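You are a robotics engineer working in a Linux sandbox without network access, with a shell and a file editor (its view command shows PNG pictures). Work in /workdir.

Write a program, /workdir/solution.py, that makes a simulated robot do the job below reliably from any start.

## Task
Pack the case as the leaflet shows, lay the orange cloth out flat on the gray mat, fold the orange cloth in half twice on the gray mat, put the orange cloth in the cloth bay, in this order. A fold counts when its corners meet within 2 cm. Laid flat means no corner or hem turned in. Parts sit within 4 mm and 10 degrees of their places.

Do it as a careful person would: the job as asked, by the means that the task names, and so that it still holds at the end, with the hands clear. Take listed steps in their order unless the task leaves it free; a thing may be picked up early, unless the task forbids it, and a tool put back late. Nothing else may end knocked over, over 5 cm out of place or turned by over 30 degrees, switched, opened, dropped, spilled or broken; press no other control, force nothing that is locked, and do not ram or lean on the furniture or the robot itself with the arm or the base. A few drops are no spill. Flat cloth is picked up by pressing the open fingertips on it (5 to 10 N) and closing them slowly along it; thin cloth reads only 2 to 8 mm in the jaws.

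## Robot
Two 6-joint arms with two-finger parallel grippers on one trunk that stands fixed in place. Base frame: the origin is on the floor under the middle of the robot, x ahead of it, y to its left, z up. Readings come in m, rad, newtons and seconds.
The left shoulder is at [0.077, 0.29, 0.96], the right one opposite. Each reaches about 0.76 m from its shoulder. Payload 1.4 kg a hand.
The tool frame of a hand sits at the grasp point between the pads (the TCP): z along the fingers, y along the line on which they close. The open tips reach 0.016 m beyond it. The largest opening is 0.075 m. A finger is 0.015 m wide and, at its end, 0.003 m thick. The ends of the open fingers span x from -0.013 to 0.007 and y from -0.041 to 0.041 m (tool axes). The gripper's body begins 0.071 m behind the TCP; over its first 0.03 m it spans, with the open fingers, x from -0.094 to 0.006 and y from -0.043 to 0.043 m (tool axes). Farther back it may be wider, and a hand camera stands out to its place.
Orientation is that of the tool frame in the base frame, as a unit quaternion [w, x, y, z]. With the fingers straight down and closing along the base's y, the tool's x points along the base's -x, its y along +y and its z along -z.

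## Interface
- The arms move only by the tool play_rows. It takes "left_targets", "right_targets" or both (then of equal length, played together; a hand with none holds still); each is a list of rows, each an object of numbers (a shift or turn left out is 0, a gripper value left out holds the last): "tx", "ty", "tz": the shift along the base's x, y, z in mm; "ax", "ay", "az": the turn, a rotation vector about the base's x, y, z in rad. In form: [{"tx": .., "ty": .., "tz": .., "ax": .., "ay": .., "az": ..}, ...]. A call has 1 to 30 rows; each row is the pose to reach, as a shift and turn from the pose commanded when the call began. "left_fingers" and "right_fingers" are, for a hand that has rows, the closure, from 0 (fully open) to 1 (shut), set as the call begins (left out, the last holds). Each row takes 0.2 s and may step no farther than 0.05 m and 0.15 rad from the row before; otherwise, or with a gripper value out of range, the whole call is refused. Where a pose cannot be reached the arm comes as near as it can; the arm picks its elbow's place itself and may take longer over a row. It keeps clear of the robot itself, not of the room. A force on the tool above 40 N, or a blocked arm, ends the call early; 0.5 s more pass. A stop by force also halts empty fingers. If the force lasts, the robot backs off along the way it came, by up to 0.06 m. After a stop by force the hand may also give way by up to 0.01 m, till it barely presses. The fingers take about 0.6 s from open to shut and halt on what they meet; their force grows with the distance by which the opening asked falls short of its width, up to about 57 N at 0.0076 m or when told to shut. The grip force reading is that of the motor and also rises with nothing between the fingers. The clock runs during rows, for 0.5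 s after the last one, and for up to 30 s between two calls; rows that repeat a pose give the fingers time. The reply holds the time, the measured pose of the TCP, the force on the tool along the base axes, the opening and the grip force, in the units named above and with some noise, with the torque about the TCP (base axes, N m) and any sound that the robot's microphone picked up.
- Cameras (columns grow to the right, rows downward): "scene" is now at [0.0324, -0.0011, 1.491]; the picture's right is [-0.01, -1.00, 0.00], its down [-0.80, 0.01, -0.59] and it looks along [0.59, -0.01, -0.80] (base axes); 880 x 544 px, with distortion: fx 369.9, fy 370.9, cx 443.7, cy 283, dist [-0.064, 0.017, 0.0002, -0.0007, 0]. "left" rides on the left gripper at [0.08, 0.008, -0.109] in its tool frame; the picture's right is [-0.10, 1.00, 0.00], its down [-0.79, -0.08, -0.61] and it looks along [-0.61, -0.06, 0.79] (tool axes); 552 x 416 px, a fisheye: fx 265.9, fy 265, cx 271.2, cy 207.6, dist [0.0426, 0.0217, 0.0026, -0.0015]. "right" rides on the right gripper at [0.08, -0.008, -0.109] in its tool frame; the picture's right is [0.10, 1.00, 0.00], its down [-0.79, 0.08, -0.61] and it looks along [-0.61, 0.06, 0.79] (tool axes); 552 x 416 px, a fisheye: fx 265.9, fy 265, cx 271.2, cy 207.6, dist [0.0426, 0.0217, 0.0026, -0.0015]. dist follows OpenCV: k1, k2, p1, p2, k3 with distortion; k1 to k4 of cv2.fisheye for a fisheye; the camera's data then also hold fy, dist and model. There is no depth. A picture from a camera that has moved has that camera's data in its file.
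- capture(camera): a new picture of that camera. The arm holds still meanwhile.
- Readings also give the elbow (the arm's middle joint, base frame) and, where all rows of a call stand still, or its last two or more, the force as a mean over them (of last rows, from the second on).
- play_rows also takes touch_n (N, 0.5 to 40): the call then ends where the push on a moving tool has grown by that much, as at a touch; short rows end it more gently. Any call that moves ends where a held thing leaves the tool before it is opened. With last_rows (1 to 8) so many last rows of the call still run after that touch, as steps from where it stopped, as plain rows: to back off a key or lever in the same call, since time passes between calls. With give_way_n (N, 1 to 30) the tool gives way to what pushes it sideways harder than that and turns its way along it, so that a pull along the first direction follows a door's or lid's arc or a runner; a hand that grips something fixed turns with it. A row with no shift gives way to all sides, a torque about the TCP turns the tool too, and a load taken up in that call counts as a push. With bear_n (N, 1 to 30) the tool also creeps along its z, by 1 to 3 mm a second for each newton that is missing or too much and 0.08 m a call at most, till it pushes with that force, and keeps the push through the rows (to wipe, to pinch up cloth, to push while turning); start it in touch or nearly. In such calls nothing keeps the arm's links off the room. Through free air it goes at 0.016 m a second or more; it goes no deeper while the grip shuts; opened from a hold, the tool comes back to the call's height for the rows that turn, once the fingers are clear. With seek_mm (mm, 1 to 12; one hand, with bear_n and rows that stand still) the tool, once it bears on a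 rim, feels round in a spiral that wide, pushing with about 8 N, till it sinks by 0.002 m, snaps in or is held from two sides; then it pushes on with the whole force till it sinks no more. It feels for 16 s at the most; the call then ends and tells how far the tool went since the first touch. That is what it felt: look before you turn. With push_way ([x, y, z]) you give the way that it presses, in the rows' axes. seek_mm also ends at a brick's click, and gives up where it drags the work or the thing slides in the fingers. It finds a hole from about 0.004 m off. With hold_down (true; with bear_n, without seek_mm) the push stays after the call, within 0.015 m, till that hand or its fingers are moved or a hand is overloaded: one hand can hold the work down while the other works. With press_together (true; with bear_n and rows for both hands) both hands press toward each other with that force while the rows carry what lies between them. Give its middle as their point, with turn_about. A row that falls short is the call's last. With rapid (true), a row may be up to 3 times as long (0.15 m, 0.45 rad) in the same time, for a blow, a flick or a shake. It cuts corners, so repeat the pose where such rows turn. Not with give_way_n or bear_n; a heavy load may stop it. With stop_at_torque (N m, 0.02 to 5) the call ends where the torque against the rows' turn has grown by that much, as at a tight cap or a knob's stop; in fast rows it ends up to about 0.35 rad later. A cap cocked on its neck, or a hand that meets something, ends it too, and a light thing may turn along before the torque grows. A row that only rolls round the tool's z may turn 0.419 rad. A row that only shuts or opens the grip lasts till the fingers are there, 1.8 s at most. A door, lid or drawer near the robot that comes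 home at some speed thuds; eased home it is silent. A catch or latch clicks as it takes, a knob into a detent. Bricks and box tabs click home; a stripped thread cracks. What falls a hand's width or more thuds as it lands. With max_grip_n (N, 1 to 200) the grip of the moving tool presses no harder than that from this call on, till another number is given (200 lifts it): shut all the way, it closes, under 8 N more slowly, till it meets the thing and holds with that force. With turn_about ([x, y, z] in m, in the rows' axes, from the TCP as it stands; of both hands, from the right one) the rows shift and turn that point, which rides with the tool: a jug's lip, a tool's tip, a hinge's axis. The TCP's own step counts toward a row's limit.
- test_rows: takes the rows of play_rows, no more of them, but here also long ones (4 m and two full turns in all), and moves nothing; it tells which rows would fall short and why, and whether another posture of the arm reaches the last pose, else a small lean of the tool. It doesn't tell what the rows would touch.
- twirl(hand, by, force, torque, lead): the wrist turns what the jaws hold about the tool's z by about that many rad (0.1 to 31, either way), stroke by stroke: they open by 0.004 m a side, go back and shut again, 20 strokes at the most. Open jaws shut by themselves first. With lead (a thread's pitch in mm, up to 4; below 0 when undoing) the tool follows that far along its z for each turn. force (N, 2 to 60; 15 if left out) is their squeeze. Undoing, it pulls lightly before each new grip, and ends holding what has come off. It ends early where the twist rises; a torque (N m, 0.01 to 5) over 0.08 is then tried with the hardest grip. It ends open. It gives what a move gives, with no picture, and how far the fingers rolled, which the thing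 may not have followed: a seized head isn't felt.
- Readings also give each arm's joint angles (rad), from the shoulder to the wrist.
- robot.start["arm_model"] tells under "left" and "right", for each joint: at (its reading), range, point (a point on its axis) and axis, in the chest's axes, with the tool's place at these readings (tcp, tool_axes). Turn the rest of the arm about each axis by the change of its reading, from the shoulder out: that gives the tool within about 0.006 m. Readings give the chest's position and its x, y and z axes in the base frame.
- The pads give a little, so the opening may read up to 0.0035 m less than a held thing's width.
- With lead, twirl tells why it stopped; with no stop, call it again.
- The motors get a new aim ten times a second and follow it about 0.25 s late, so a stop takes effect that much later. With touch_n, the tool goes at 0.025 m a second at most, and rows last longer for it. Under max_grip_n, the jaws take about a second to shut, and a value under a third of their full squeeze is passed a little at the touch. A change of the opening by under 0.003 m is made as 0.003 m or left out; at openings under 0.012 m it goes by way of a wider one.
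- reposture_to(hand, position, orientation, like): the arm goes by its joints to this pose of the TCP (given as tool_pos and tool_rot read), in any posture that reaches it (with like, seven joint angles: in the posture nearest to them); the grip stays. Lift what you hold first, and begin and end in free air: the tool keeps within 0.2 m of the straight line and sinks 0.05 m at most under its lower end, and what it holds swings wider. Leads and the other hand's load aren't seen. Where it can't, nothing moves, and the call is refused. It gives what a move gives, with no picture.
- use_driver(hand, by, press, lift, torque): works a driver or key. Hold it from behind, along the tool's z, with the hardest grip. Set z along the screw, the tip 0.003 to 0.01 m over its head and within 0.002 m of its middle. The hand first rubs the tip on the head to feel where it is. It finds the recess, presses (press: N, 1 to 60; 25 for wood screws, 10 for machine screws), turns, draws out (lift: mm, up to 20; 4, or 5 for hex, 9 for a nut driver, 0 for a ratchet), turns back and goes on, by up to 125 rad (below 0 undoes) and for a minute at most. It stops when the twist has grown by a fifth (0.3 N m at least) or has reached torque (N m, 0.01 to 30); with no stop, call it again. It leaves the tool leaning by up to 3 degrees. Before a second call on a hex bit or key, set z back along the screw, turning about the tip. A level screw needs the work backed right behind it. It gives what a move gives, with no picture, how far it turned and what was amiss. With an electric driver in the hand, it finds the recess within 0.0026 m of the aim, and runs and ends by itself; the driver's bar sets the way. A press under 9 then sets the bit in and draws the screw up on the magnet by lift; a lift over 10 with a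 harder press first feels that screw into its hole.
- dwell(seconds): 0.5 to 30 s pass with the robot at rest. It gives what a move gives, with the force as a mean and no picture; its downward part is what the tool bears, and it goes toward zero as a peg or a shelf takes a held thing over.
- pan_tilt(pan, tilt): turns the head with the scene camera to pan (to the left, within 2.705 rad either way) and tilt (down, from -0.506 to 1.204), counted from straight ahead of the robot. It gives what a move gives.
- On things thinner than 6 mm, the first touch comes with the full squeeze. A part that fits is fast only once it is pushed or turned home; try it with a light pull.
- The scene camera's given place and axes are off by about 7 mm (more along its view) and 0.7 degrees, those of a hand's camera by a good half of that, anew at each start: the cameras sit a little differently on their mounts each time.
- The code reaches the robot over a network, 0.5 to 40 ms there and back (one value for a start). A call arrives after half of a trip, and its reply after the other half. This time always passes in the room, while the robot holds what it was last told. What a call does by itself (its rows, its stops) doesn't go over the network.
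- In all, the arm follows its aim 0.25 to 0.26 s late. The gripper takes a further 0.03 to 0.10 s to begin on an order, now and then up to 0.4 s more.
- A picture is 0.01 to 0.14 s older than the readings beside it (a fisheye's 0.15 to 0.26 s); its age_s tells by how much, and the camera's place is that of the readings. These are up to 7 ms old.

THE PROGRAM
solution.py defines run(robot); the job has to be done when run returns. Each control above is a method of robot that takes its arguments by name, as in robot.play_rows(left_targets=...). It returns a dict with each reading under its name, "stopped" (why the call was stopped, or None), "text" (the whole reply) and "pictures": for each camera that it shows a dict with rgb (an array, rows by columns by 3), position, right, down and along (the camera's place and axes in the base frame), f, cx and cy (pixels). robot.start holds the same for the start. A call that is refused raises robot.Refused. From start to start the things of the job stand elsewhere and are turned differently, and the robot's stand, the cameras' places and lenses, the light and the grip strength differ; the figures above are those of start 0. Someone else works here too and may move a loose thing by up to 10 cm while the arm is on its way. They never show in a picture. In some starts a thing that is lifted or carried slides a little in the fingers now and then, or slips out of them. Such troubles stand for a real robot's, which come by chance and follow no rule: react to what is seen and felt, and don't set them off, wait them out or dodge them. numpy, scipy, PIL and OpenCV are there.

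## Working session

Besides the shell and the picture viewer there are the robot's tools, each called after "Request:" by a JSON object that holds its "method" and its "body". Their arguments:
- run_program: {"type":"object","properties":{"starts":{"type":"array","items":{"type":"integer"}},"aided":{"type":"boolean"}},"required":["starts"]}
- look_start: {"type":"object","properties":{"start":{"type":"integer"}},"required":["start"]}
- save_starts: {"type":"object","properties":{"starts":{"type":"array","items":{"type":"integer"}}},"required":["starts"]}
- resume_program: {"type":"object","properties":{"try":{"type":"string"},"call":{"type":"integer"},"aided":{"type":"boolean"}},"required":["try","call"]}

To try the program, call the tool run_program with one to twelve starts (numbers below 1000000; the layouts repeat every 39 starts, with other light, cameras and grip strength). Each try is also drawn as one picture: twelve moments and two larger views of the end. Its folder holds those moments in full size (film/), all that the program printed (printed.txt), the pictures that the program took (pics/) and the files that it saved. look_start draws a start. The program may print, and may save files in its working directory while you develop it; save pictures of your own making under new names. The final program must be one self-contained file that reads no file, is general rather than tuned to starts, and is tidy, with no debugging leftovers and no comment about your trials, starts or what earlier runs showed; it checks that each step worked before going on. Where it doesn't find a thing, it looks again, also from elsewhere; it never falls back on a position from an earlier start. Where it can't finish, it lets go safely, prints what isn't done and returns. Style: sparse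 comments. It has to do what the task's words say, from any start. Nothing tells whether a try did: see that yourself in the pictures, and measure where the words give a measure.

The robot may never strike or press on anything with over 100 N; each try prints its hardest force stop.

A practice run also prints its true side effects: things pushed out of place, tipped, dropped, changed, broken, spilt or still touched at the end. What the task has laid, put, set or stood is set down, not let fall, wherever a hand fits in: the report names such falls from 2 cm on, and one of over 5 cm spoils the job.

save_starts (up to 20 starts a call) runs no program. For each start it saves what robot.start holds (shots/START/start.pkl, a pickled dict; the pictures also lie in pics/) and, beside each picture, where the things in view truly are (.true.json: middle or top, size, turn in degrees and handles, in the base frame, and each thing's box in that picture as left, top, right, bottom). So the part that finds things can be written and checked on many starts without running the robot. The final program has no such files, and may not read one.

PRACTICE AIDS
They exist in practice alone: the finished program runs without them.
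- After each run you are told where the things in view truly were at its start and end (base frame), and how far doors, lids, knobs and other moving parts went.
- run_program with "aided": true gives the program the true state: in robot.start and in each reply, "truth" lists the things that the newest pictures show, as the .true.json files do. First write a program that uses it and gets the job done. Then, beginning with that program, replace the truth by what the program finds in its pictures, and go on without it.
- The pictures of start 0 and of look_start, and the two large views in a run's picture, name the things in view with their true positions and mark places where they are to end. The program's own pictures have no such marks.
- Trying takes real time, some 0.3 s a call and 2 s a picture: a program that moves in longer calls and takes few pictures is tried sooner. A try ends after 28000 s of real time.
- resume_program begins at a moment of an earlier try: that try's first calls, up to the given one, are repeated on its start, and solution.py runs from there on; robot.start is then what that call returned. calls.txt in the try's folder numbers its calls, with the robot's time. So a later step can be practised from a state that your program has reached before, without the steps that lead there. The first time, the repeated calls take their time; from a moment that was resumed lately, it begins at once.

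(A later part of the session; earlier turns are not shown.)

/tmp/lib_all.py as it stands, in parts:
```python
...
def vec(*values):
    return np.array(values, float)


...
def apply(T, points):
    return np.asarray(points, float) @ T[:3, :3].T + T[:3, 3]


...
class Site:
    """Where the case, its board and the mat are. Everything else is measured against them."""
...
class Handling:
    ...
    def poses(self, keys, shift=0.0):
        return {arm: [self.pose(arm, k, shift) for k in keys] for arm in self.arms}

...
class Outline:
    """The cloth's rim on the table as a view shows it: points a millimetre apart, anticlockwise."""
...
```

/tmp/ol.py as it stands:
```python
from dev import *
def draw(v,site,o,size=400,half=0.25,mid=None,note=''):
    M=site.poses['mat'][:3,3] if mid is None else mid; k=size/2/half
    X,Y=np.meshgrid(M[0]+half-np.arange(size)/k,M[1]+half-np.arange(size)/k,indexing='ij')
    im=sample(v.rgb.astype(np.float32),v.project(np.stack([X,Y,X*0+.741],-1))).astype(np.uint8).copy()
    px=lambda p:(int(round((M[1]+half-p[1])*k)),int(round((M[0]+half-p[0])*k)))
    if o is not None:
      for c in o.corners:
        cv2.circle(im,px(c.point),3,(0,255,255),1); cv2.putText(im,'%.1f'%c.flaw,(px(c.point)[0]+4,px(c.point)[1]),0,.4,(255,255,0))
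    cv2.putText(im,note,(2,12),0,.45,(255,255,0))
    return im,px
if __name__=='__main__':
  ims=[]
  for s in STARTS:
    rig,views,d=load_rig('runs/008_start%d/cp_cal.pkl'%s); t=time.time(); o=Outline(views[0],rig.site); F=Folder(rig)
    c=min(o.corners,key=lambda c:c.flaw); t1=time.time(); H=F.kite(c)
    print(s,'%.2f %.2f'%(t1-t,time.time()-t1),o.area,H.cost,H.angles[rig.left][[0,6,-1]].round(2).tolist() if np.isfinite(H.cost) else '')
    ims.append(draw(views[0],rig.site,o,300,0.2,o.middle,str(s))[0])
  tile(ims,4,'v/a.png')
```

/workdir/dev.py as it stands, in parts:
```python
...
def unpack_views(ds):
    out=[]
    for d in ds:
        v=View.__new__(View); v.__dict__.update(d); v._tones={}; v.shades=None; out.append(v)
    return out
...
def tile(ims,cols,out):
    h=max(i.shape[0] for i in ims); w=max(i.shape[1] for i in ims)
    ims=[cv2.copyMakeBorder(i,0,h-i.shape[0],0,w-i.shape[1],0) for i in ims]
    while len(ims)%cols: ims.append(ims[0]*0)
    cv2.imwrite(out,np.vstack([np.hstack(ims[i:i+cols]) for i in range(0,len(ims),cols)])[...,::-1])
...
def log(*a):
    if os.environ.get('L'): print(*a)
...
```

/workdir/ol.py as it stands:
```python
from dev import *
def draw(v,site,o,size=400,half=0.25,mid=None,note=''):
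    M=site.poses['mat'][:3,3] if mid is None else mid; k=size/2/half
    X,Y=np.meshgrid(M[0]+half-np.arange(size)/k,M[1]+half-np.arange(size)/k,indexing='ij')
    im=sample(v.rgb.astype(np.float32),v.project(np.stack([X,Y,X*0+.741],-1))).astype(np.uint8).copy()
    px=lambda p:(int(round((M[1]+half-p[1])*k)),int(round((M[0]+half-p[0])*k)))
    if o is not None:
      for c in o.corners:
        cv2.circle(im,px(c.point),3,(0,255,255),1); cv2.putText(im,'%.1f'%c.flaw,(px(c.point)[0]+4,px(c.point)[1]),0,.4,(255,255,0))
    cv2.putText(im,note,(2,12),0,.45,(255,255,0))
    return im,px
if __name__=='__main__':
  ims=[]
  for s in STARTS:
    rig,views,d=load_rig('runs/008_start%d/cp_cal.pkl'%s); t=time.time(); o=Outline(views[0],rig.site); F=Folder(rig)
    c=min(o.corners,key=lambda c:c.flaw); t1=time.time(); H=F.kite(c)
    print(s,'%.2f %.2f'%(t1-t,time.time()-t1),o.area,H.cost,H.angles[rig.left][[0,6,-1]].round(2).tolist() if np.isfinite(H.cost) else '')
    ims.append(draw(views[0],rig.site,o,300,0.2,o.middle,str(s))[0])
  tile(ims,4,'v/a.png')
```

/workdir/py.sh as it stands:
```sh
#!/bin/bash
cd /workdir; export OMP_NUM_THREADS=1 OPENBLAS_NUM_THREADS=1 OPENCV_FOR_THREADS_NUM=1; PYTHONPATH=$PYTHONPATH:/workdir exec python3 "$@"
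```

Request:
{"method": "run_program", "body": {"starts": [1,4,8,32], "aided": true}}

```text
start 1: the program ran to its end; ended at 195 s after 82 calls; force stops 0; side effects: none; picture: runs/014_start1/film.png
truly, at the start (base frame, m): splicing block middle [0.281, -0.46, 0.764], turned 0.0 degrees; leader roll middle [0.391, -0.452, 0.757], turned -102.0 degrees; leader roll middle [0.277, -0.382, 0.757], turned -90.0 degrees; splicing roll middle [0.264, -0.542, 0.748], turned 60.0 degrees; head brush middle [0.487, -0.444, 0.784], turned 154.0 degrees; oil bottle middle [0.412, -0.58, 0.777], turned 1.0 degrees; head cleaner bottle middle [0.544, -0.425, 0.787], turned 130.0 degrees; swab tube middle [0.45, -0.544, 0.755], turned 178.0 degrees; orange cloth middle [0.388, 0.194, 0.758], its own corners [[0.372, 0.286, 0.741], [0.399, 0.211, 0.741], [0.457, 0.119, 0.741], [0.3, 0.17, 0.741]], 27% lying open; gray mat top [0.395, 0.09, 0.74], turned -90.0 degrees; cloth bay top [0.458, -0.232, 0.753], turned -90.0 degrees; case board middle [0.395, -0.31, 0.744], turned -90.0 degrees; tape care case middle [0.395, -0.232, 0.774], turned -90.0 degrees
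truly, at the end (base frame, m): splicing block middle [0.281, -0.46, 0.764], turned 0.0 degrees; leader roll middle [0.391, -0.452, 0.757], turned -102.0 degrees; leader roll middle [0.277, -0.382, 0.757], turned -90.0 degrees; splicing roll middle [0.264, -0.542, 0.748], turned 60.0 degrees; head brush middle [0.487, -0.444, 0.784], turned 154.0 degrees; oil bottle middle [0.412, -0.58, 0.777], turned 1.0 degrees; head cleaner bottle middle [0.544, -0.425, 0.787], turned 130.0 degrees; swab tube middle [0.45, -0.544, 0.755], turned 178.0 degrees; orange cloth middle [0.438, 0.161, 0.75], its own corners [[0.335, 0.054, 0.752], [0.379, 0.139, 0.743], [0.505, 0.193, 0.756], [0.388, 0.119, 0.75]], 29% lying open; gray mat top [0.395, 0.09, 0.74], turned -90.0 degrees; cloth bay top [0.458, -0.232, 0.753], turned -90.0 degrees; case board middle [0.395, -0.31, 0.744], turned -90.0 degrees

start 4: the program ran to its end; ended at 190 s after 82 calls; force stops 0; side effects: none; picture: runs/014_start4/film.png
truly, at the start (base frame, m): splicing block middle [0.289, -0.515, 0.761], turned -138.0 degrees; leader roll middle [0.519, -0.376, 0.757], turned -172.0 degrees; leader roll middle [0.383, -0.537, 0.748], turned 70.0 degrees; splicing roll middle [0.512, -0.541, 0.748], turned -126.0 degrees; head brush middle [0.44, -0.449, 0.784], turned -168.0 degrees; oil bottle middle [0.449, -0.583, 0.777], turned -101.0 degrees; head cleaner bottle middle [0.427, -0.373, 0.787], turned -105.0 degrees; swab tube middle [0.365, -0.408, 0.788], turned 50.0 degrees; orange cloth middle [0.349, 0.141, 0.754], its own corners [[0.34, 0.259, 0.741], [0.364, 0.176, 0.741], [0.417, 0.072, 0.741], [0.421, 0.143, 0.741]], 25% lying open; gray mat top [0.395, 0.09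, 0.74], turned -90.0 degrees; cloth bay top [0.458, -0.232, 0.753], turned -90.0 degrees; case board middle [0.395, -0.31, 0.744], turned -90.0 degrees; tape care case middle [0.395, -0.232, 0.774], turned -90.0 degrees
truly, at the end (base frame, m): splicing block middle [0.289, -0.515, 0.761], turned -138.0 degrees; leader roll middle [0.519, -0.376, 0.757], turned -172.0 degrees; leader roll middle [0.383, -0.537, 0.748], turned 70.0 degrees; splicing roll middle [0.512, -0.541, 0.748], turned -126.0 degrees; head brush middle [0.44, -0.449, 0.784], turned -168.0 degrees; oil bottle middle [0.449, -0.583, 0.777], turned -101.0 degrees; head cleaner bottle middle [0.427, -0.373, 0.787], turned -105.0 degrees; swab tube middle [0.365, -0.408, 0.788], turned 50.0 degrees; orange cloth middle [0.406, 0.137, 0.748], its own corners [[0.313, 0.017, 0.749], [0.372, 0.155, 0.741], [0.536, 0.243, 0.75], [0.493, 0.135, 0.741]], 39% lying open; gray mat top [0.395, 0.09, 0.74], turned -90.0 degrees; cloth bay top [0.458, -0.232, 0.753], turned -90.0 degrees; case board middle [0.395, -0.31, 0.744], turned -90.0 degrees; tape care case middle [0.395, -0.232, 0.774], turned -90.0 degrees

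start 8: the program ran to its end; ended at 216 s after 87 calls; force stops 0; side effects: none; picture: runs/014_start8/film.png
truly, at the start (base frame, m): splicing block middle [0.353, -0.403, 0.763], turned -85.0 degrees; leader roll middle [0.307, -0.282, 0.757], turned -90.0 degrees; leader roll middle [0.209, -0.29, 0.757], turned -173.0 degrees; splicing roll middle [0.416, -0.377, 0.757], turned -11.0 degrees; head brush middle [0.304, -0.408, 0.775], turned 63.0 degrees; oil bottle middle [0.299, -0.477, 0.777], turned -165.0 degrees; head cleaner bottle middle [0.487, -0.463, 0.778], turned 113.0 degrees; swab tube middle [0.404, -0.467, 0.779], turned -71.0 degrees; orange cloth middle [0.301, 0.241, 0.758], its own corners [[0.289, 0.354, 0.742], [0.305, 0.265, 0.741], [0.369, 0.173, 0.741], [0.227, 0.194, 0.741]], 23% lying open; gray mat top [0.345, 0.19, 0.74], turned -90.0 degrees; cloth bay top [0.408, -0.132, 0.753], turned -90.0 degrees; case board middle [0.345, -0.21, 0.744], turned -90.0 degrees; tape care case middle [0.345, -0.132, 0.774], turned -90.0 degrees; case leaflet middle [0.667, -0.024, 0.873], turned -80.0 degrees; blue t-shirt middle [0.635, -0.396, 0.775], its own corners (two of the hem, then the upper outer ends) [[0.63, -0.477, 0.742], [0.612, -0.401, 0.741], [0.733, -0.38, 0.741], [0.562, -0.457, 0.743]], the middle of its top edge [0.688, -0.304, 0.742], 17% lying open
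truly, at the end (base frame, m): splicing block middle [0.353, -0.403, 0.763], turned -85.0 degrees; leader roll middle [0.307, -0.282, 0.757], turned -90.0 degrees; leader roll middle [0.209, -0.29, 0.757], turned -173.0 degrees; splicing roll middle [0.416, -0.377, 0.757], turned -11.0 degrees; head brush middle [0.304, -0.408, 0.775], turned 63.0 degrees; oil bottle middle [0.299, -0.477, 0.777], turned -165.0 degrees; head cleaner bottle middle [0.487, -0.463, 0.778], turned 113.0 degrees; swab tube middle [0.404, -0.467, 0.779], turned -71.0 degrees; orange cloth middle [0.443, 0.268, 0.751], its own corners [[0.432, 0.375, 0.747], [0.387, 0.194, 0.751], [0.339, 0.224, 0.741], [0.458, 0.273, 0.744]], 30% lying open; gray mat top [0.345, 0.19, 0.74], turned -90.0 degrees; cloth bay top [0.408, -0.132, 0.753], turned -90.0 degrees

start 32: the program ran to its end; ended at 199 s after 82 calls; force stops 0; side effects: none; picture: runs/014_start32/film.png
truly, at the start (base frame, m): splicing block middle [0.494, -0.504, 0.764], turned 176.0 degrees; leader roll middle [0.37, -0.475, 0.757], turned 43.0 degrees; leader roll middle [0.19, -0.491, 0.757], turned 1.0 degrees; splicing roll middle [0.448, -0.565, 0.748], turned 6.0 degrees; head brush middle [0.271, -0.521, 0.784], turned -119.0 degrees; oil bottle middle [0.382, -0.541, 0.786], turned 77.0 degrees; head cleaner bottle middle [0.438, -0.629, 0.778], turned -44.0 degrees; swab tube middle [0.216, -0.6, 0.755], turned -180.0 degrees; orange cloth middle [0.386, 0.095, 0.754], its own corners [[0.378, 0.21, 0.743], [0.392, 0.123, 0.741], [0.432, 0.015, 0.742], [0.478, 0.106, 0.742]], 30% lying open; gray mat top [0.345, 0.04, 0.74], turned -90.0 degrees; cloth bay top [0.408, -0.282, 0.753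], turned -90.0 degrees; case board middle [0.345, -0.36, 0.744], turned -90.0 degrees; tape care case middle [0.345, -0.282, 0.774], turned -90.0 degrees
truly, at the end (base frame, m): splicing block middle [0.494, -0.504, 0.764], turned 176.0 degrees; leader roll middle [0.37, -0.475, 0.757], turned 43.0 degrees; leader roll middle [0.19, -0.491, 0.757], turned 1.0 degrees; splicing roll middle [0.448, -0.565, 0.748], turned 6.0 degrees; head brush middle [0.271, -0.521, 0.784], turned -119.0 degrees; oil bottle middle [0.382, -0.541, 0.786], turned 77.0 degrees; head cleaner bottle middle [0.438, -0.629, 0.778], turned -44.0 degrees; swab tube middle [0.216, -0.6, 0.755], turned -180.0 degrees; orange cloth middle [0.419, 0.093, 0.75], its own corners [[0.475, 0.198, 0.746], [0.347, 0.065, 0.764], [0.386, -0.008, 0.741], [0.334, 0.111, 0.751]], 35% lying open; gray mat top [0.345, 0.04, 0.74], turned -90.0 degrees; cloth bay top [0.408, -0.282, 0.753], turned -90.0 degrees; case board middle [0.345, -0.36, 0.744], turned -90.0 degrees; tape care case middle [0.345, -0.282, 0.774], turned -90.0 degrees
```

```bash
cd /workdir; cat > osheet.py <<'EOF'
# osheet.py out cols size run[:calls] ...  top-down scene views with outline corners and true corners
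from ol import *
import re,ast
out,cols,size=sys.argv[1],int(sys.argv[2]),int(sys.argv[3]); ims=[]
for a in sys.argv[4:]:
    run,_,calls=a.partition(':'); run='runs/'+run; V=pickle.load(open(run+'/views.pkl','rb')); site=Site.__new__(Site); site.__dict__.update(V.pop('site')); txt=open(run+'/log.txt').read()
    for n in ([int(c) for c in calls.split(',')] if calls else [n for n in V if not V[n]['fisheye']]):
        v=unpack_views([V[n]])[0]; o=Outline(v,site); m=re.search(r'\[%d \d+s\].*TRUE open (\S+) top \S+ corners (.*)'%n,txt)
        half=float(os.environ.get('HALF',0.25)); mid=o.middle if 'HALF' in os.environ and o.area>0.001 else None
        im,px=draw(v,site,None if 'NOC' in os.environ else o,size,half,mid,note='%s:%d %s'%(run.split('start')[-1],n,m[1][:4] if m else ''))
        if m:
            for k,c in enumerate(ast.literal_eval(m[2])): p=px(apply(site.poses['mat'],vec(*c)/1000)); cv2.drawMarker(im,p,(0,0,255),0,6); cv2.putText(im,str(k),(p[0]-10,p[1]+12),0,.4,(80,80,255))
        ims.append(im)
    while not calls and len(ims)%cols: ims.append(ims[0]*0)
tile(ims,cols,out)
EOF
./py.sh osheet.py v/a.png 7 250 014_start1 014_start4 014_start8 014_start32; grep -h -E "KITE|shut|STOP|Error|wall" runs/014_start{1,4,8,32}/log.txt | cut -c1-120
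```

```text
[4 7s] KITE best 1 0.2349
[10 23s]   shut left 0.0022 20.1000 miss [-2.  -0.6 -1.   0.9  6.9  2.7] F [ 1.21 -0.14  9.71]
[17 41s] KITE C 1 0.3339
[23 54s]   shut left 0.0019 56.9000 miss [-0.2  0.5  1.3  0.   1.8  7.5] F [ 0.11  1.49 10.52]
[30 71s] KITE C 0 0.1874
[36 84s]   shut left 0.0000 43.5000 miss [-0.8  0.9 -0.8  7.1 -2.6  0.6] F [-0.19  0.83 10.03]
[43 103s] KITE A 1 0.5768
[49 114s]   shut left 0.0019 56.7000 miss [-1.7 -1.2 -0.8  2.7  4.7  4.3] F [-1.24  0.66 10.44]
[56 134s] KITE A 0 0.6162
[62 145s]   shut left 0.0012 57.2000 miss [  2.6  -1.4   0.5  -9.7 -13.8  -4.4] F [-0.89 -0.28  9.65]
[69 165s] KITE C 1 0.2835
[75 177s]   shut left 0.0019 57.2000 miss [  3.   -2.5   0.1 -10.2 -13.2   1.7] F [ 0.18  1.41 11.06]
[82 194s] wall 427.5867
[4 7s] KITE best 0 0.3526
[10 17s]   shut left 0.0016 56.1000 miss [ -0.1  -1.4  -1.  -11.9  -2.6  -0.3] F [ 0.16 -0.65 10.06]
[17 35s] KITE C 0 0.1752
[23 47s]   shut left 0.0016 55.8000 miss [  1.3   1.5  -1.2  12.2 -13.6   0.3] F [ 0.1  -0.13 10.03]
[30 66s] KITE C 1 0.2242
[36 79s]   shut left 0.0020 51.8000 miss [-4.9  2.7 -1.4 11.9 12.6 -4.4] F [-1.51  1.02  9.4 ]
[43 99s] KITE A 0 0.6964
[49 110s]   shut left 0.0000 42.5000 miss [ -1.6  -5.6  -0.5 -25.4   4.8  -4.5] F [-0.32 -0.06 11.3 ]
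[56 130s] KITE A 1 0.4934
[62 141s]   shut left 0.0027 56.7000 miss [ -2.5  -2.6  -1.6 -11.7  10.   -5.2] F [-2.95 -0.74 10.43]
[69 161s] KITE C 0 0.3240
[75 172s]   shut left 0.0016 55.6000 miss [-0.   1.7 -1.  10.6 -5.6 -1.8] F [ 0.97 -0.41  9.95]
[82 190s] wall 431.8064
[4 6s] KITE best 1 0.4771
[10 17s]   shut left 0.0018 53.4000 miss [-1.  -0.6 -1.1  3.1  3.3  3.5] F [0.22 0.86 9.97]
[17 34s] KITE A 1 0.9931
[24 49s]   shut left 0.0020 54.1000 miss [-2.7 -1.4 -1.6 -4.4  8.5 -7.7] F [-1.48 -0.75 10.41]
[32 71s] KITE C 1 0.6601
[39 87s]   shut left 0.0017 53.8000 miss [-0.4  2.1 -1.4 -2.1  3.9  3.5] F [-0.4  -0.29  9.69]
[47 107s] KITE C 0 0.9321
[53 118s]   shut left 0.0027 53.9000 miss [-0.2  1.6 -0.1  3.4 -5.1 -7.2] F [ 0.35 -0.25  9.7 ]
[60 138s] KITE A 0 1.2132
[67 157s]   shut left 0.0018 16.1000 miss [  7.1  -1.6   3.   -0.1 -28.5  -7.9] F [-0.34 -1.53 10.45]
[74 179s] KITE C 1 0.6862
[80 196s]   shut left 0.0052 5.9000 miss [-0.5  1.  -0.8  4.2 -6.5 -1. ] F [-0.21 -0.15  9.78]
[87 216s] wall 531.3196
[4 7s] KITE best 0 1.0361
[10 24s]   shut left 0.0020 18.4000 miss [ -4.9  -2.2  -1.4 -11.2  27.5   3.5] F [-0.45 -0.06 10.81]
[17 44s] KITE C 1 0.6954
[23 56s]   shut left 0.0017 56.9000 miss [-0.1 -0.1  0.4 -0.7  1.5 -1.4] F [ 0.39  1.15 11.09]
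[30 73s] KITE A 1 1.0237
[36 87s]   shut left 0.0017 54.4000 miss [-0.2  1.7 -1.7  1.  -1.2  6.2] F [-0.11 -1.11  9.86]
[43 108s] KITE C 0 0.6629
[49 120s]   shut left 0.0017 57.3000 miss [  0.3   5.5  -1.3  31.  -11.3  -3. ] F [-0.76  1.64 10.16]
[56 137s] KITE A 0 1.7749
[62 149s]   shut left 0.0017 56.8000 miss [-2.2 -1.8 -1.2 -7.   5.4 -6.3] F [-1.18  0.19 10.59]
[69 168s] KITE C 0 0.9266
[75 180s]   shut left 0.0017 57.1000 miss [  2.7   3.3  -1.4  17.5 -17.9  -2.6] F [0.4  0.01 9.68]
[82 199s] wall 483.3581
```

View /workdir/v/a.png

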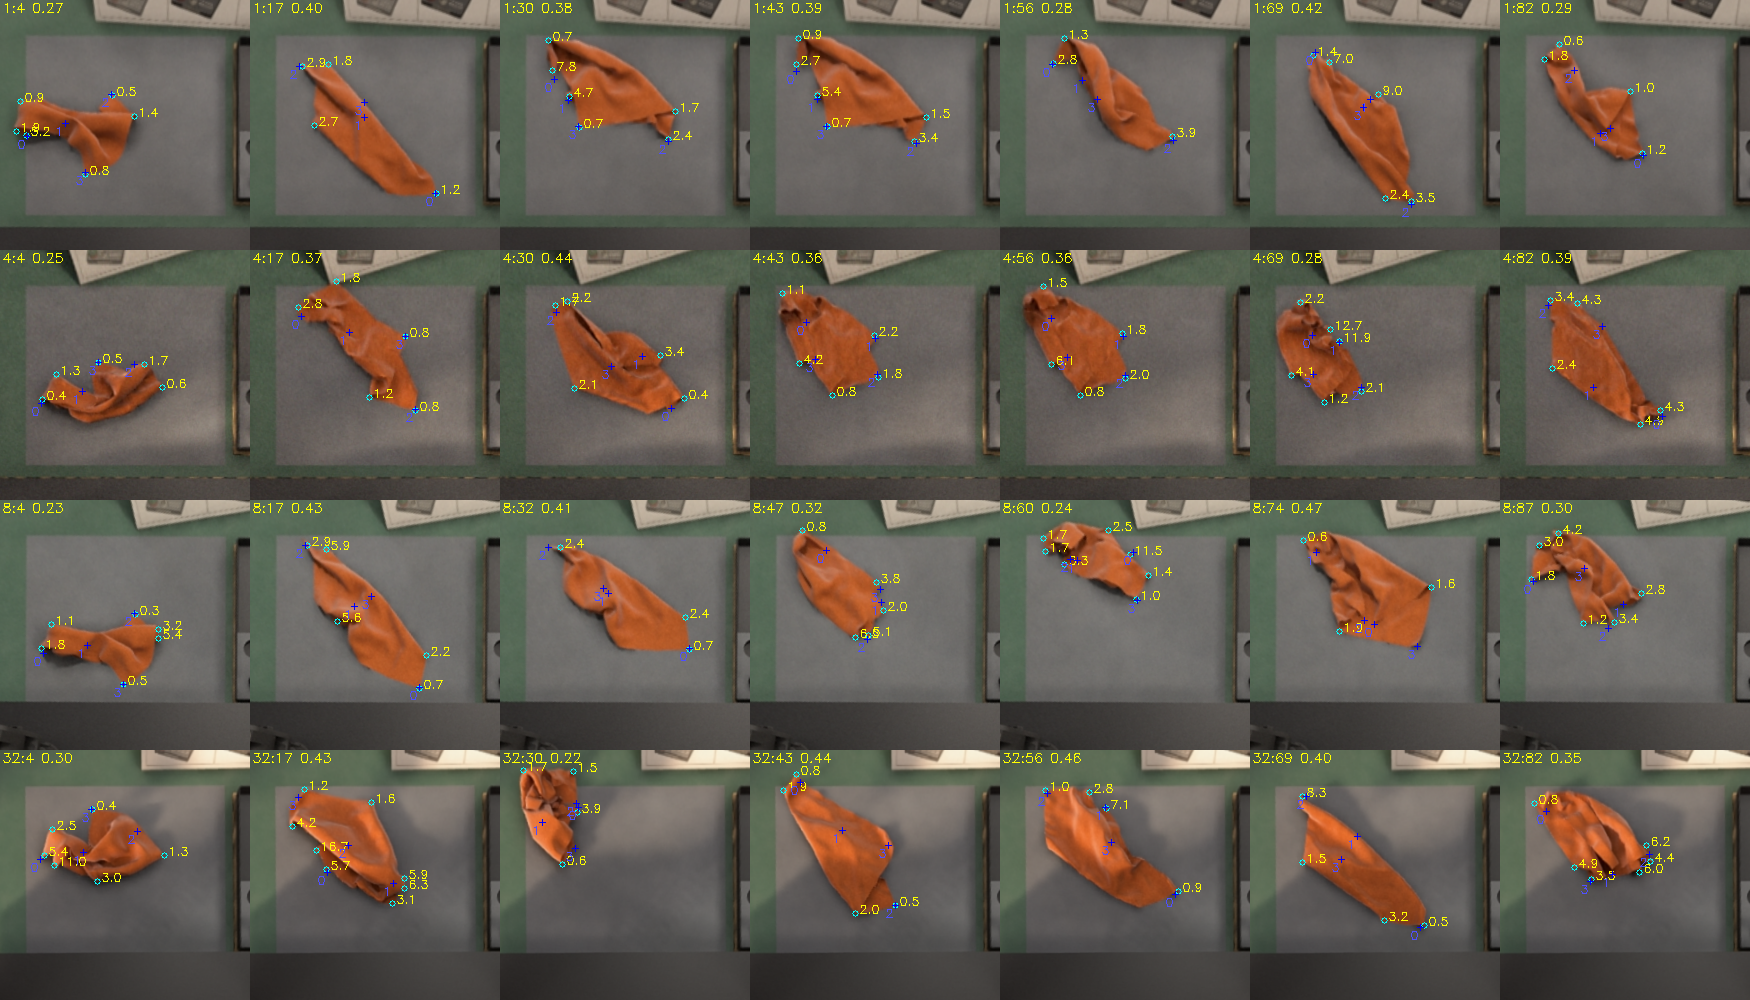

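```bash
cd /workdir && wc -l src/*.py devtail.py && cat src/h_pinch.py src/i_outline.py src/j_cloth.py
```

```text
   246 src/a_geom.py
   268 src/b_edges.py
   420 src/c_arm.py
   131 src/d_parts.py
   168 src/e_find.py
   150 src/f_plan.py
   387 src/g_pack.py
   151 src/h_pinch.py
    62 src/i_outline.py
    77 src/j_cloth.py
    68 devtail.py
  2128 total


NIB = vec(0.0, 0.0, 0.014)
STIFFNESS = vec(75, 75, 75, 15, 15, 15)
# The hand as balls (tool x, y, z, radius), and the arm's as shares of its links (link, share, radius).
HAND_BALLS = np.array([(x, y, -0.085, 0.026) for x in (-0.076, -0.044, -0.012) for y in (-0.032, 0.0, 0.032)]
                      + [(-0.044, 0, -0.135, 0.04), (-0.03, 0, -0.045, 0.038), (-0.008, 0, -0.008, 0.022),
                         (0.045, 0, -0.118, 0.01), (0.086, 0, -0.116, 0.016)])
ARM_BALLS = ((0, 0.3, 0.055), (0, 0.65, 0.055), (1, 0.0, 0.055), (1, 0.35, 0.045), (1, 0.7, 0.045), (2, 0.0, 0.05),
             (2, 1.0, 0.053))
RADII = np.r_[HAND_BALLS[:, 3], [ball[2] for ball in ARM_BALLS]].astype(np.float32)
LEANS = (-0.3, -0.15, 0.0, 0.15, 0.3, 0.45, 0.6, 0.72)


def heading_of(way):
    return float(np.arctan2(way[1], way[0]))


def towards(angle):
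    return vec(np.cos(angle), np.sin(angle), 0.0)


def nib_pose(point, R):
    """The tool's pose that has the lowest edge of the shut fingertips at the point's height, over the point."""
    drop = (FINGER_FACE[:2] - NIB) @ R[2]
    return pose(point - R @ NIB - drop.min() * UP, R)


def balls_of(arm, T):
    """The middles of the balls that stand for the arm, for each of the tool's poses."""
    joints = arm.chain.postures(T)[2]
    links = [joints[:, k] * (1 - share) + joints[:, k + 1] * share for k, share, _ in ARM_BALLS]
    hand = HAND_BALLS[:, :3] @ T[:, :3, :3].transpose(0, 2, 1) + T[:, None, :3, 3]
    return np.concatenate([hand, np.stack(links, 1)], 1).astype(np.float32)


def arms_apart(first, second):
    """The least gap between two arms, for each pose of the one with each of the other."""
    a, b = first.reshape(-1, 3) - first[0, 0], second.reshape(-1, 3) - first[0, 0]
    distance = np.sqrt(np.maximum(dot(a, a)[:, None] + dot(b, b) - 2 * a @ b.T, 0))
    return (distance.reshape(len(first), len(RADII), len(second), -1) - RADII[:, None, None] - RADII).min((1, 3))


class Stances:
    """The ways in which a hand can have its tips at a point: rows of yaw, lean and roll, each with its cost."""

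    def __init__(self, arm, point, angles, cost):
        self.arm, self.point = arm, point
        T = np.array([nib_pose(point, turned(row)) for row in angles])
        q, bend, _ = arm.chain.postures(T)
        q = q - arm.errors[:6]
        margin = np.minimum(np.minimum(q - arm.chain.limits[:, 0], arm.chain.limits[:, 1] - q).min(1), bend - 0.34)
        cost = cost + 0.4 * (np.maximum(0.3 - margin, 0) / 0.25) ** 2
        keep = np.flatnonzero(margin > 0.05)
        keep = keep[np.argsort(cost[keep])][:120]
        self.angles, self.T, self.cost = angles[keep], T[keep], cost[keep]

    def sound(self, k, room, opening, rise):
        T = self.T[k]
        return (room.clearance(T, opening, room.around(self.point, 0.3))[0] > 0.009
                and self.arm.ease(T) > 0 and (not rise or self.arm.ease(shifted(T, rise * UP)) > -0.03))


def turned(angles):
    yaw, lean, roll = angles
    return facing_down(yaw, lean) @ rot([roll, 0.0, 0.0])


def best_stances(choices, room, opening, rise=0.0):
    """The cheapest stance of each hand that keeps it clear of the room and the other arm, and the cost of them."""
    if not all(len(choice.cost) for choice in choices):
        return None, np.inf
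    total = choices[0].cost[:, None] + (choices[1].cost if len(choices) > 1 else 0.0)
    if len(choices) > 1:
        apart = arms_apart(*(balls_of(choice.arm, choice.T) for choice in choices))
        total = np.where(apart > 0.02, total + (np.maximum(0.045 - apart, 0) / 0.02) ** 2, np.inf)
    while np.isfinite(total.min()):
        picks = np.unravel_index(np.argmin(total), total.shape)
        unsound = [n for n, choice in enumerate(choices) if not choice.sound(picks[n], room, opening, rise)]
        if not unsound:
            return [choice.angles[k] for choice, k in zip(choices, picks)], float(total.min())
        for n in unsound:
            np.moveaxis(total, n, 0)[picks[n]] = np.inf
    return None, np.inf


class Handling:
    """How one or two hands pinch the cloth at the first of their points and carry it through the others.

    closings are the headings along which the fingers should close, turns how far the cloth has turned at each point."""

    def __init__(self, room, routes, closings, opening, turns=None, slack=0.45):
        self.arms, self.opening, self.cost = list(routes), opening, np.inf
        self.routes = {arm: np.array(route) for arm, route in routes.items()}
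        count = len(self.routes[self.arms[0]])
        self.turns = turns or {arm: np.zeros(count) for arm in self.arms}
        for sides in itertools.product((0, 1), repeat=len(self.arms)):
            yaws = [self._yaw(arm, closings[arm], side) for arm, side in zip(self.arms, sides)]
            angles, cost = self._follow(room, yaws, slack)
            if cost < self.cost:
                self.cost, self.angles = cost, {arm: np.array(angles)[:, n] for n, arm in enumerate(self.arms)}

    def _yaw(self, arm, closing, side):
        bearing = heading_of(self.routes[arm][0] - arm.base)
        off = wrap(closing - np.pi / 2 - bearing, np.pi)
        return bearing + off - side * np.sign(off) * np.pi

    def _follow(self, room, yaws, slack):
        grid = np.array(list(itertools.product(np.linspace(-slack, slack, 7), LEANS, (0.0,))))
        cost = (grid[:, 0] / slack) ** 2 + (grid[:, 1] / 0.9) ** 2
        first, total = best_stances([Stances(arm, self.routes[arm][0], grid + (yaw, 0, 0), cost)
                                     for arm, yaw in zip(self.arms, yaws)], room, self.opening, 0.03)
        angles, count = [first], len(self.routes[self.arms[0]])
        grid = np.array(list(itertools.product((-0.8, -0.4, -0.2, 0, 0.2, 0.4, 0.8), LEANS, (-0.5, -0.25, 0, 0.25, 0.5))))
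        for k in range(1, count):
            if total >= self.cost:
                return None, np.inf
            choices, last = [], k == count - 1
            for n, arm in enumerate(self.arms):
                options = grid + (first[n][0] + self.turns[arm][k], 0, 0)
                change = options - angles[-1][n] - (self.turns[arm][k] - self.turns[arm][k - 1], 0, 0)
                cost = np.sum((grid / ((0.45, 0.9, 0.3) if last else (0.7, 1.0, 0.7))) ** 2 + (change / 0.9) ** 2, 1)
                choices.append(Stances(arm, self.routes[arm][k], options, cost))
            picks, cost = best_stances(choices, room, self.opening if last else 0.0, 0.03 * last)
            angles.append(picks)
            total += cost * (1 if last else 1 / count)
        return angles, total

    def pose(self, arm, k, shift=0.0):
        return nib_pose(self.routes[arm][k] + shift, turned(self.angles[arm][k]))

    def poses(self, keys, shift=0.0):
        return {arm: [self.pose(arm, k, shift) for k in keys] for arm in self.arms}

    def above(self, room, k, height, back=0.0):
        """Poses over one of the points, drawn back toward the shoulders, turned as little as may be from those there."""
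        grid = np.array(list(itertools.product((-0.3, 0, 0.3), LEANS, (-0.5, -0.25, 0, 0.25, 0.5))))
        choices = []
        for arm in self.arms:
            options = grid + (self.angles[arm][k][0], 0, 0)
            way = (self.routes[arm][k] - arm.base) * (1, 1, 0)
            point = self.routes[arm][k] + height * UP - unit(way) * np.clip(norm(way) - 0.27, 0, back)
            choices.append(Stances(arm, point, options, np.sum((options - self.angles[arm][k]) ** 2, 1) / 0.2))
        picks = best_stances(choices, room, self.opening)[0] or [self.angles[arm][k] for arm in self.arms]
        return {choice.arm: nib_pose(choice.point, turned(row)) for choice, row in zip(choices, picks)}


def pressing(arm, T, newtons):
    """Joint angles to command so that the tool at this pose bears down with that force."""
    q = arm.joints_for(T, arm.aimed)[0]
    return q - arm.chain.forward(q)[1][2] * newtons / STIFFNESS


def line_through(points):
    """The middle of some points, the way in which they run from first to last, and how far they stray from it."""
    middle = points.mean(0)
    _, spreads, axes = np.linalg.svd(points - middle, full_matrices=False)
    return middle, axes[0] * np.sign(axes[0] @ (points[-1] - points[0])), spreads[1] / np.sqrt(len(points))


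def crossing(first, second):
    steps = np.linalg.lstsq(np.c_[first[1], -second[1]], second[0] - first[0], rcond=None)[0]
    return first[0] + steps[0] * first[1]


class Corner:
    """A point of an outline, with the straight sides that meet there; flaw is low for a corner of the hem."""

    def __init__(self, rim, index):
        self.index, self.tip = index, rim[index]
        lines = [line_through(rim.take(index + way * np.arange(6, 34), 0, mode="wrap")) for way in (-1, 1)]
        self.sides = [line[1] for line in lines]
        self.inward = unit(sum(self.sides))
        self.angle = float(np.arccos(np.clip(self.sides[0] @ self.sides[1], -1, 1)))
        self.blunt = norm(crossing(*lines) - self.tip)
        self.point = crossing(*lines) if self.blunt < 0.006 else self.tip
        self.flaw = abs(self.angle - np.pi / 2) / 0.35 + max(self.blunt - 0.003, 0) / 0.004 + sum(
            line[2] for line in lines) / 0.002


class Outline:
    """The cloth's rim on the table as a view shows it: points a millimetre apart, anticlockwise."""

    def __init__(self, view, site, z=TABLE_Z + 0.001):
        middle = site.poses["mat"][:3, 3]
        xs, ys = middle[0] + np.arange(-0.26, 0.3, 0.001), middle[1] + np.arange(-0.56, 0.44, 0.001)
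        shade, seen = from_above(view, shades(view, site), z, xs, ys)
        orange = seen & (shade[..., 1] > 0.33) & (shade[..., 2] < 0.1 - 0.6 * shade[..., 1])
        orange = cv2.morphologyEx(orange.astype(np.uint8), cv2.MORPH_OPEN, np.ones((3, 3)))
        orange = cv2.morphologyEx(orange, cv2.MORPH_CLOSE, np.ones((5, 5)))
        found = max(cv2.findContours(orange, cv2.RETR_EXTERNAL, cv2.CHAIN_APPROX_NONE)[0], key=cv2.contourArea,
                    default=np.zeros((1, 1, 2), np.int32))
        self.area, self.corners = cv2.contourArea(found) * 1e-6, []
        if self.area < 0.001:
            return
        cells = found[:, 0, ::-1]
        rim = ndimage.gaussian_filter1d(np.c_[xs[cells[:, 0]], ys[cells[:, 1]], np.full(len(cells), TABLE_Z)], 1.0, 0,
                                        mode="wrap")
        rim = np.vstack([rim, rim[:1]])[::1 if np.sum(np.cross(rim, np.roll(rim, -1, 0))[:, 2]) > 0 else -1]
        along = np.r_[0, np.cumsum(np.linalg.norm(np.diff(rim, axis=0), axis=1))]
        self.rim = np.column_stack([np.interp(np.arange(0, along[-1], 0.001), along, rim[:, k]) for k in range(3)])
        self.middle = self.rim.mean(0)
        cells = np.round((self.rim[:, :2] - (xs[0], ys[0])) / 0.001).astype(int)
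        self.free = ndimage.minimum_filter(seen, 9, mode="constant")[cells[:, 0], cells[:, 1]]
        back, on = (unit(np.roll(self.rim, way * 16, 0) - self.rim) for way in (1, -1))
        sharp = np.where(np.cross(on, back)[:, 2] > 0, dot(back, on), -1)
        peaks = (sharp == ndimage.maximum_filter1d(sharp, 25, mode="wrap")) & (sharp > -0.8)
        clear = ndimage.minimum_filter1d(self.free, 41, mode="wrap")
        self.corners = [Corner(self.rim, index) for index in np.flatnonzero(peaks & clear)]

    def between(self, first, second):
        """The rim from one corner on to another."""
        return self.rim.take(first.index + np.arange((second.index - first.index) % len(self.rim) + 1), 0, mode="wrap")


SIDE, JAWS = 0.25, 0.03


def trailing(start, end, length):
    """Points that lay a hanging cloth down taut, from where it first touches the table to the end."""
    way, reach = unit(end - start), norm(end - start)
    heights, runs = vec(1.04, 0.93, 0.78, 0.6, 0.4, 0.2, 0.08, 0.0), vec(0, 0.2, 0.44, 0.66, 0.82, 0.93, 0.975, 1)
    return [start + way * run * reach + (height * length + 0.003) * UP for height, run in zip(heights, runs)]


def rising(point, top):
    """Points that take the cloth up off the table and on to where it hangs."""
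    height = top[2] - point[2]
    return [point + (top - point) * (run, run, 0) + share * height * UP
            for run, share in ((0, 0), (0, 0.12), (0.05, 0.4), (0.2, 0.7), (0.5, 0.95), (0.8, 1.02))]


class Folder:
    """Spreads, folds and stows the cloth."""

    def __init__(self, rig, bodies=()):
        self.rig, self.site, self.room = rig, rig.site, Room(rig.site, bodies)
        self.mat = rig.site.poses["mat"][:3, 3] + TABLE_Z * UP
        self.centre = np.clip(vec(0.385, 0.065, TABLE_Z), self.mat - (0.045, 0.06, 0), self.mat + (0.025, 0.06, 0))

    def survey(self):
        view = self.rig.scene()
        true_cloth(self.rig)  # DEV
        return Outline(view, self.site)

    def check(self, stopped):
        if stopped:
            raise Setback(stopped)

    def pinch(self, handling, newtons=7.0):
        rig, arms = self.rig, handling.arms
        log('pinch', [(a.name, handling.routes[a][0].round(3).tolist(), handling.angles[a][0].round(2).tolist(), handling.angles[a][-1].round(2).tolist()) for a in arms], 'cost', handling.cost)  # DEV
        self.check(rig.go(handling.above(self.room, 0, 0.17, 0.06), handling.opening))
        self.check(rig.play(rig.lines({arm: [T] for arm, T in handling.above(self.room, 0, 0.09).items()}, 0.03, 1)))
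        for arm in arms:
            rig.look(arm)
        way = {arm: [handling.pose(arm, 0, height * UP) for height in (0.03, 0.012, 0.005)] for arm in arms}
        self.check(rig.play(rig.lines(way, 0.03, 1)))
        rig.play({arm: [pressing(arm, handling.pose(arm, 0, -0.002 * share * UP), newtons * share)
                        for share in (0, 0.5, 1, 1)] for arm in arms}, free=False)
        for a in arms: log('  pressed', a.name, 'miss', (gap(handling.pose(a, 0), a.T) * 1000).round(1), 'F', a.force)  # DEV
        for a in arms * PICS: rig.robot.capture(camera=a.name)  # DEV
        rig.hold(arms, 0.0, 3, max_grip_n=200)
        for a in arms: log('  shut', a.name, a.width, a.squeeze, 'miss', (gap(handling.pose(a, 0), a.T) * 1000).round(1), 'F', a.force)  # DEV
        for a in arms * PICS: rig.robot.capture(camera=a.name)  # DEV

    def carry(self, handling, keys, step=0.025, rest=1):
        stopped = self.rig.play(self.rig.lines(handling.poses(keys), step, rest), free=False)
        for a in handling.arms: log('  carried', a.name, a.width, 'miss', (gap(handling.pose(a, keys[-1]), a.T) * 1000).round(1), 'F', a.force)  # DEV
        return stopped

    def let_go(self, handling):
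        rig, arms = self.rig, handling.arms
        for a in arms * PICS: rig.robot.capture(camera=a.name)  # DEV
        rig.hold(arms, handling.opening, 3)
        for a in arms * PICS: rig.robot.capture(camera=a.name)  # DEV
        near, far = handling.above(self.room, -1, 0.09), handling.above(self.room, -1, 0.17, 0.06)
        rig.play(rig.lines({arm: [handling.pose(arm, -1, 0.03 * UP), near[arm]] for arm in arms}), free=False)
        for a in arms * PICS: rig.look(a)  # DEV
        rig.play(rig.lines({arm: [far[arm]] for arm in arms}, 0.04), free=False)
        rig.park(arms)

    def kite(self, corner, across=True, inset=0.016):
        """One hand takes a corner and lays the cloth out behind it along the mat's diagonal."""
        start = vec(self.centre[0] - 0.15, max(self.centre[1] - 0.15, self.mat[1] - 0.16), TABLE_Z)
        end = start + (0.275, 0.285, 0)
        point = corner.point + inset * corner.inward
        down = trailing(start, end, 1.41 * SIDE)
        closing = heading_of(corner.inward) + np.pi / 2 * across
        return Handling(self.room, {self.rig.left: rising(point, down[0]) + down}, {self.rig.left: closing}, 0.035)
```

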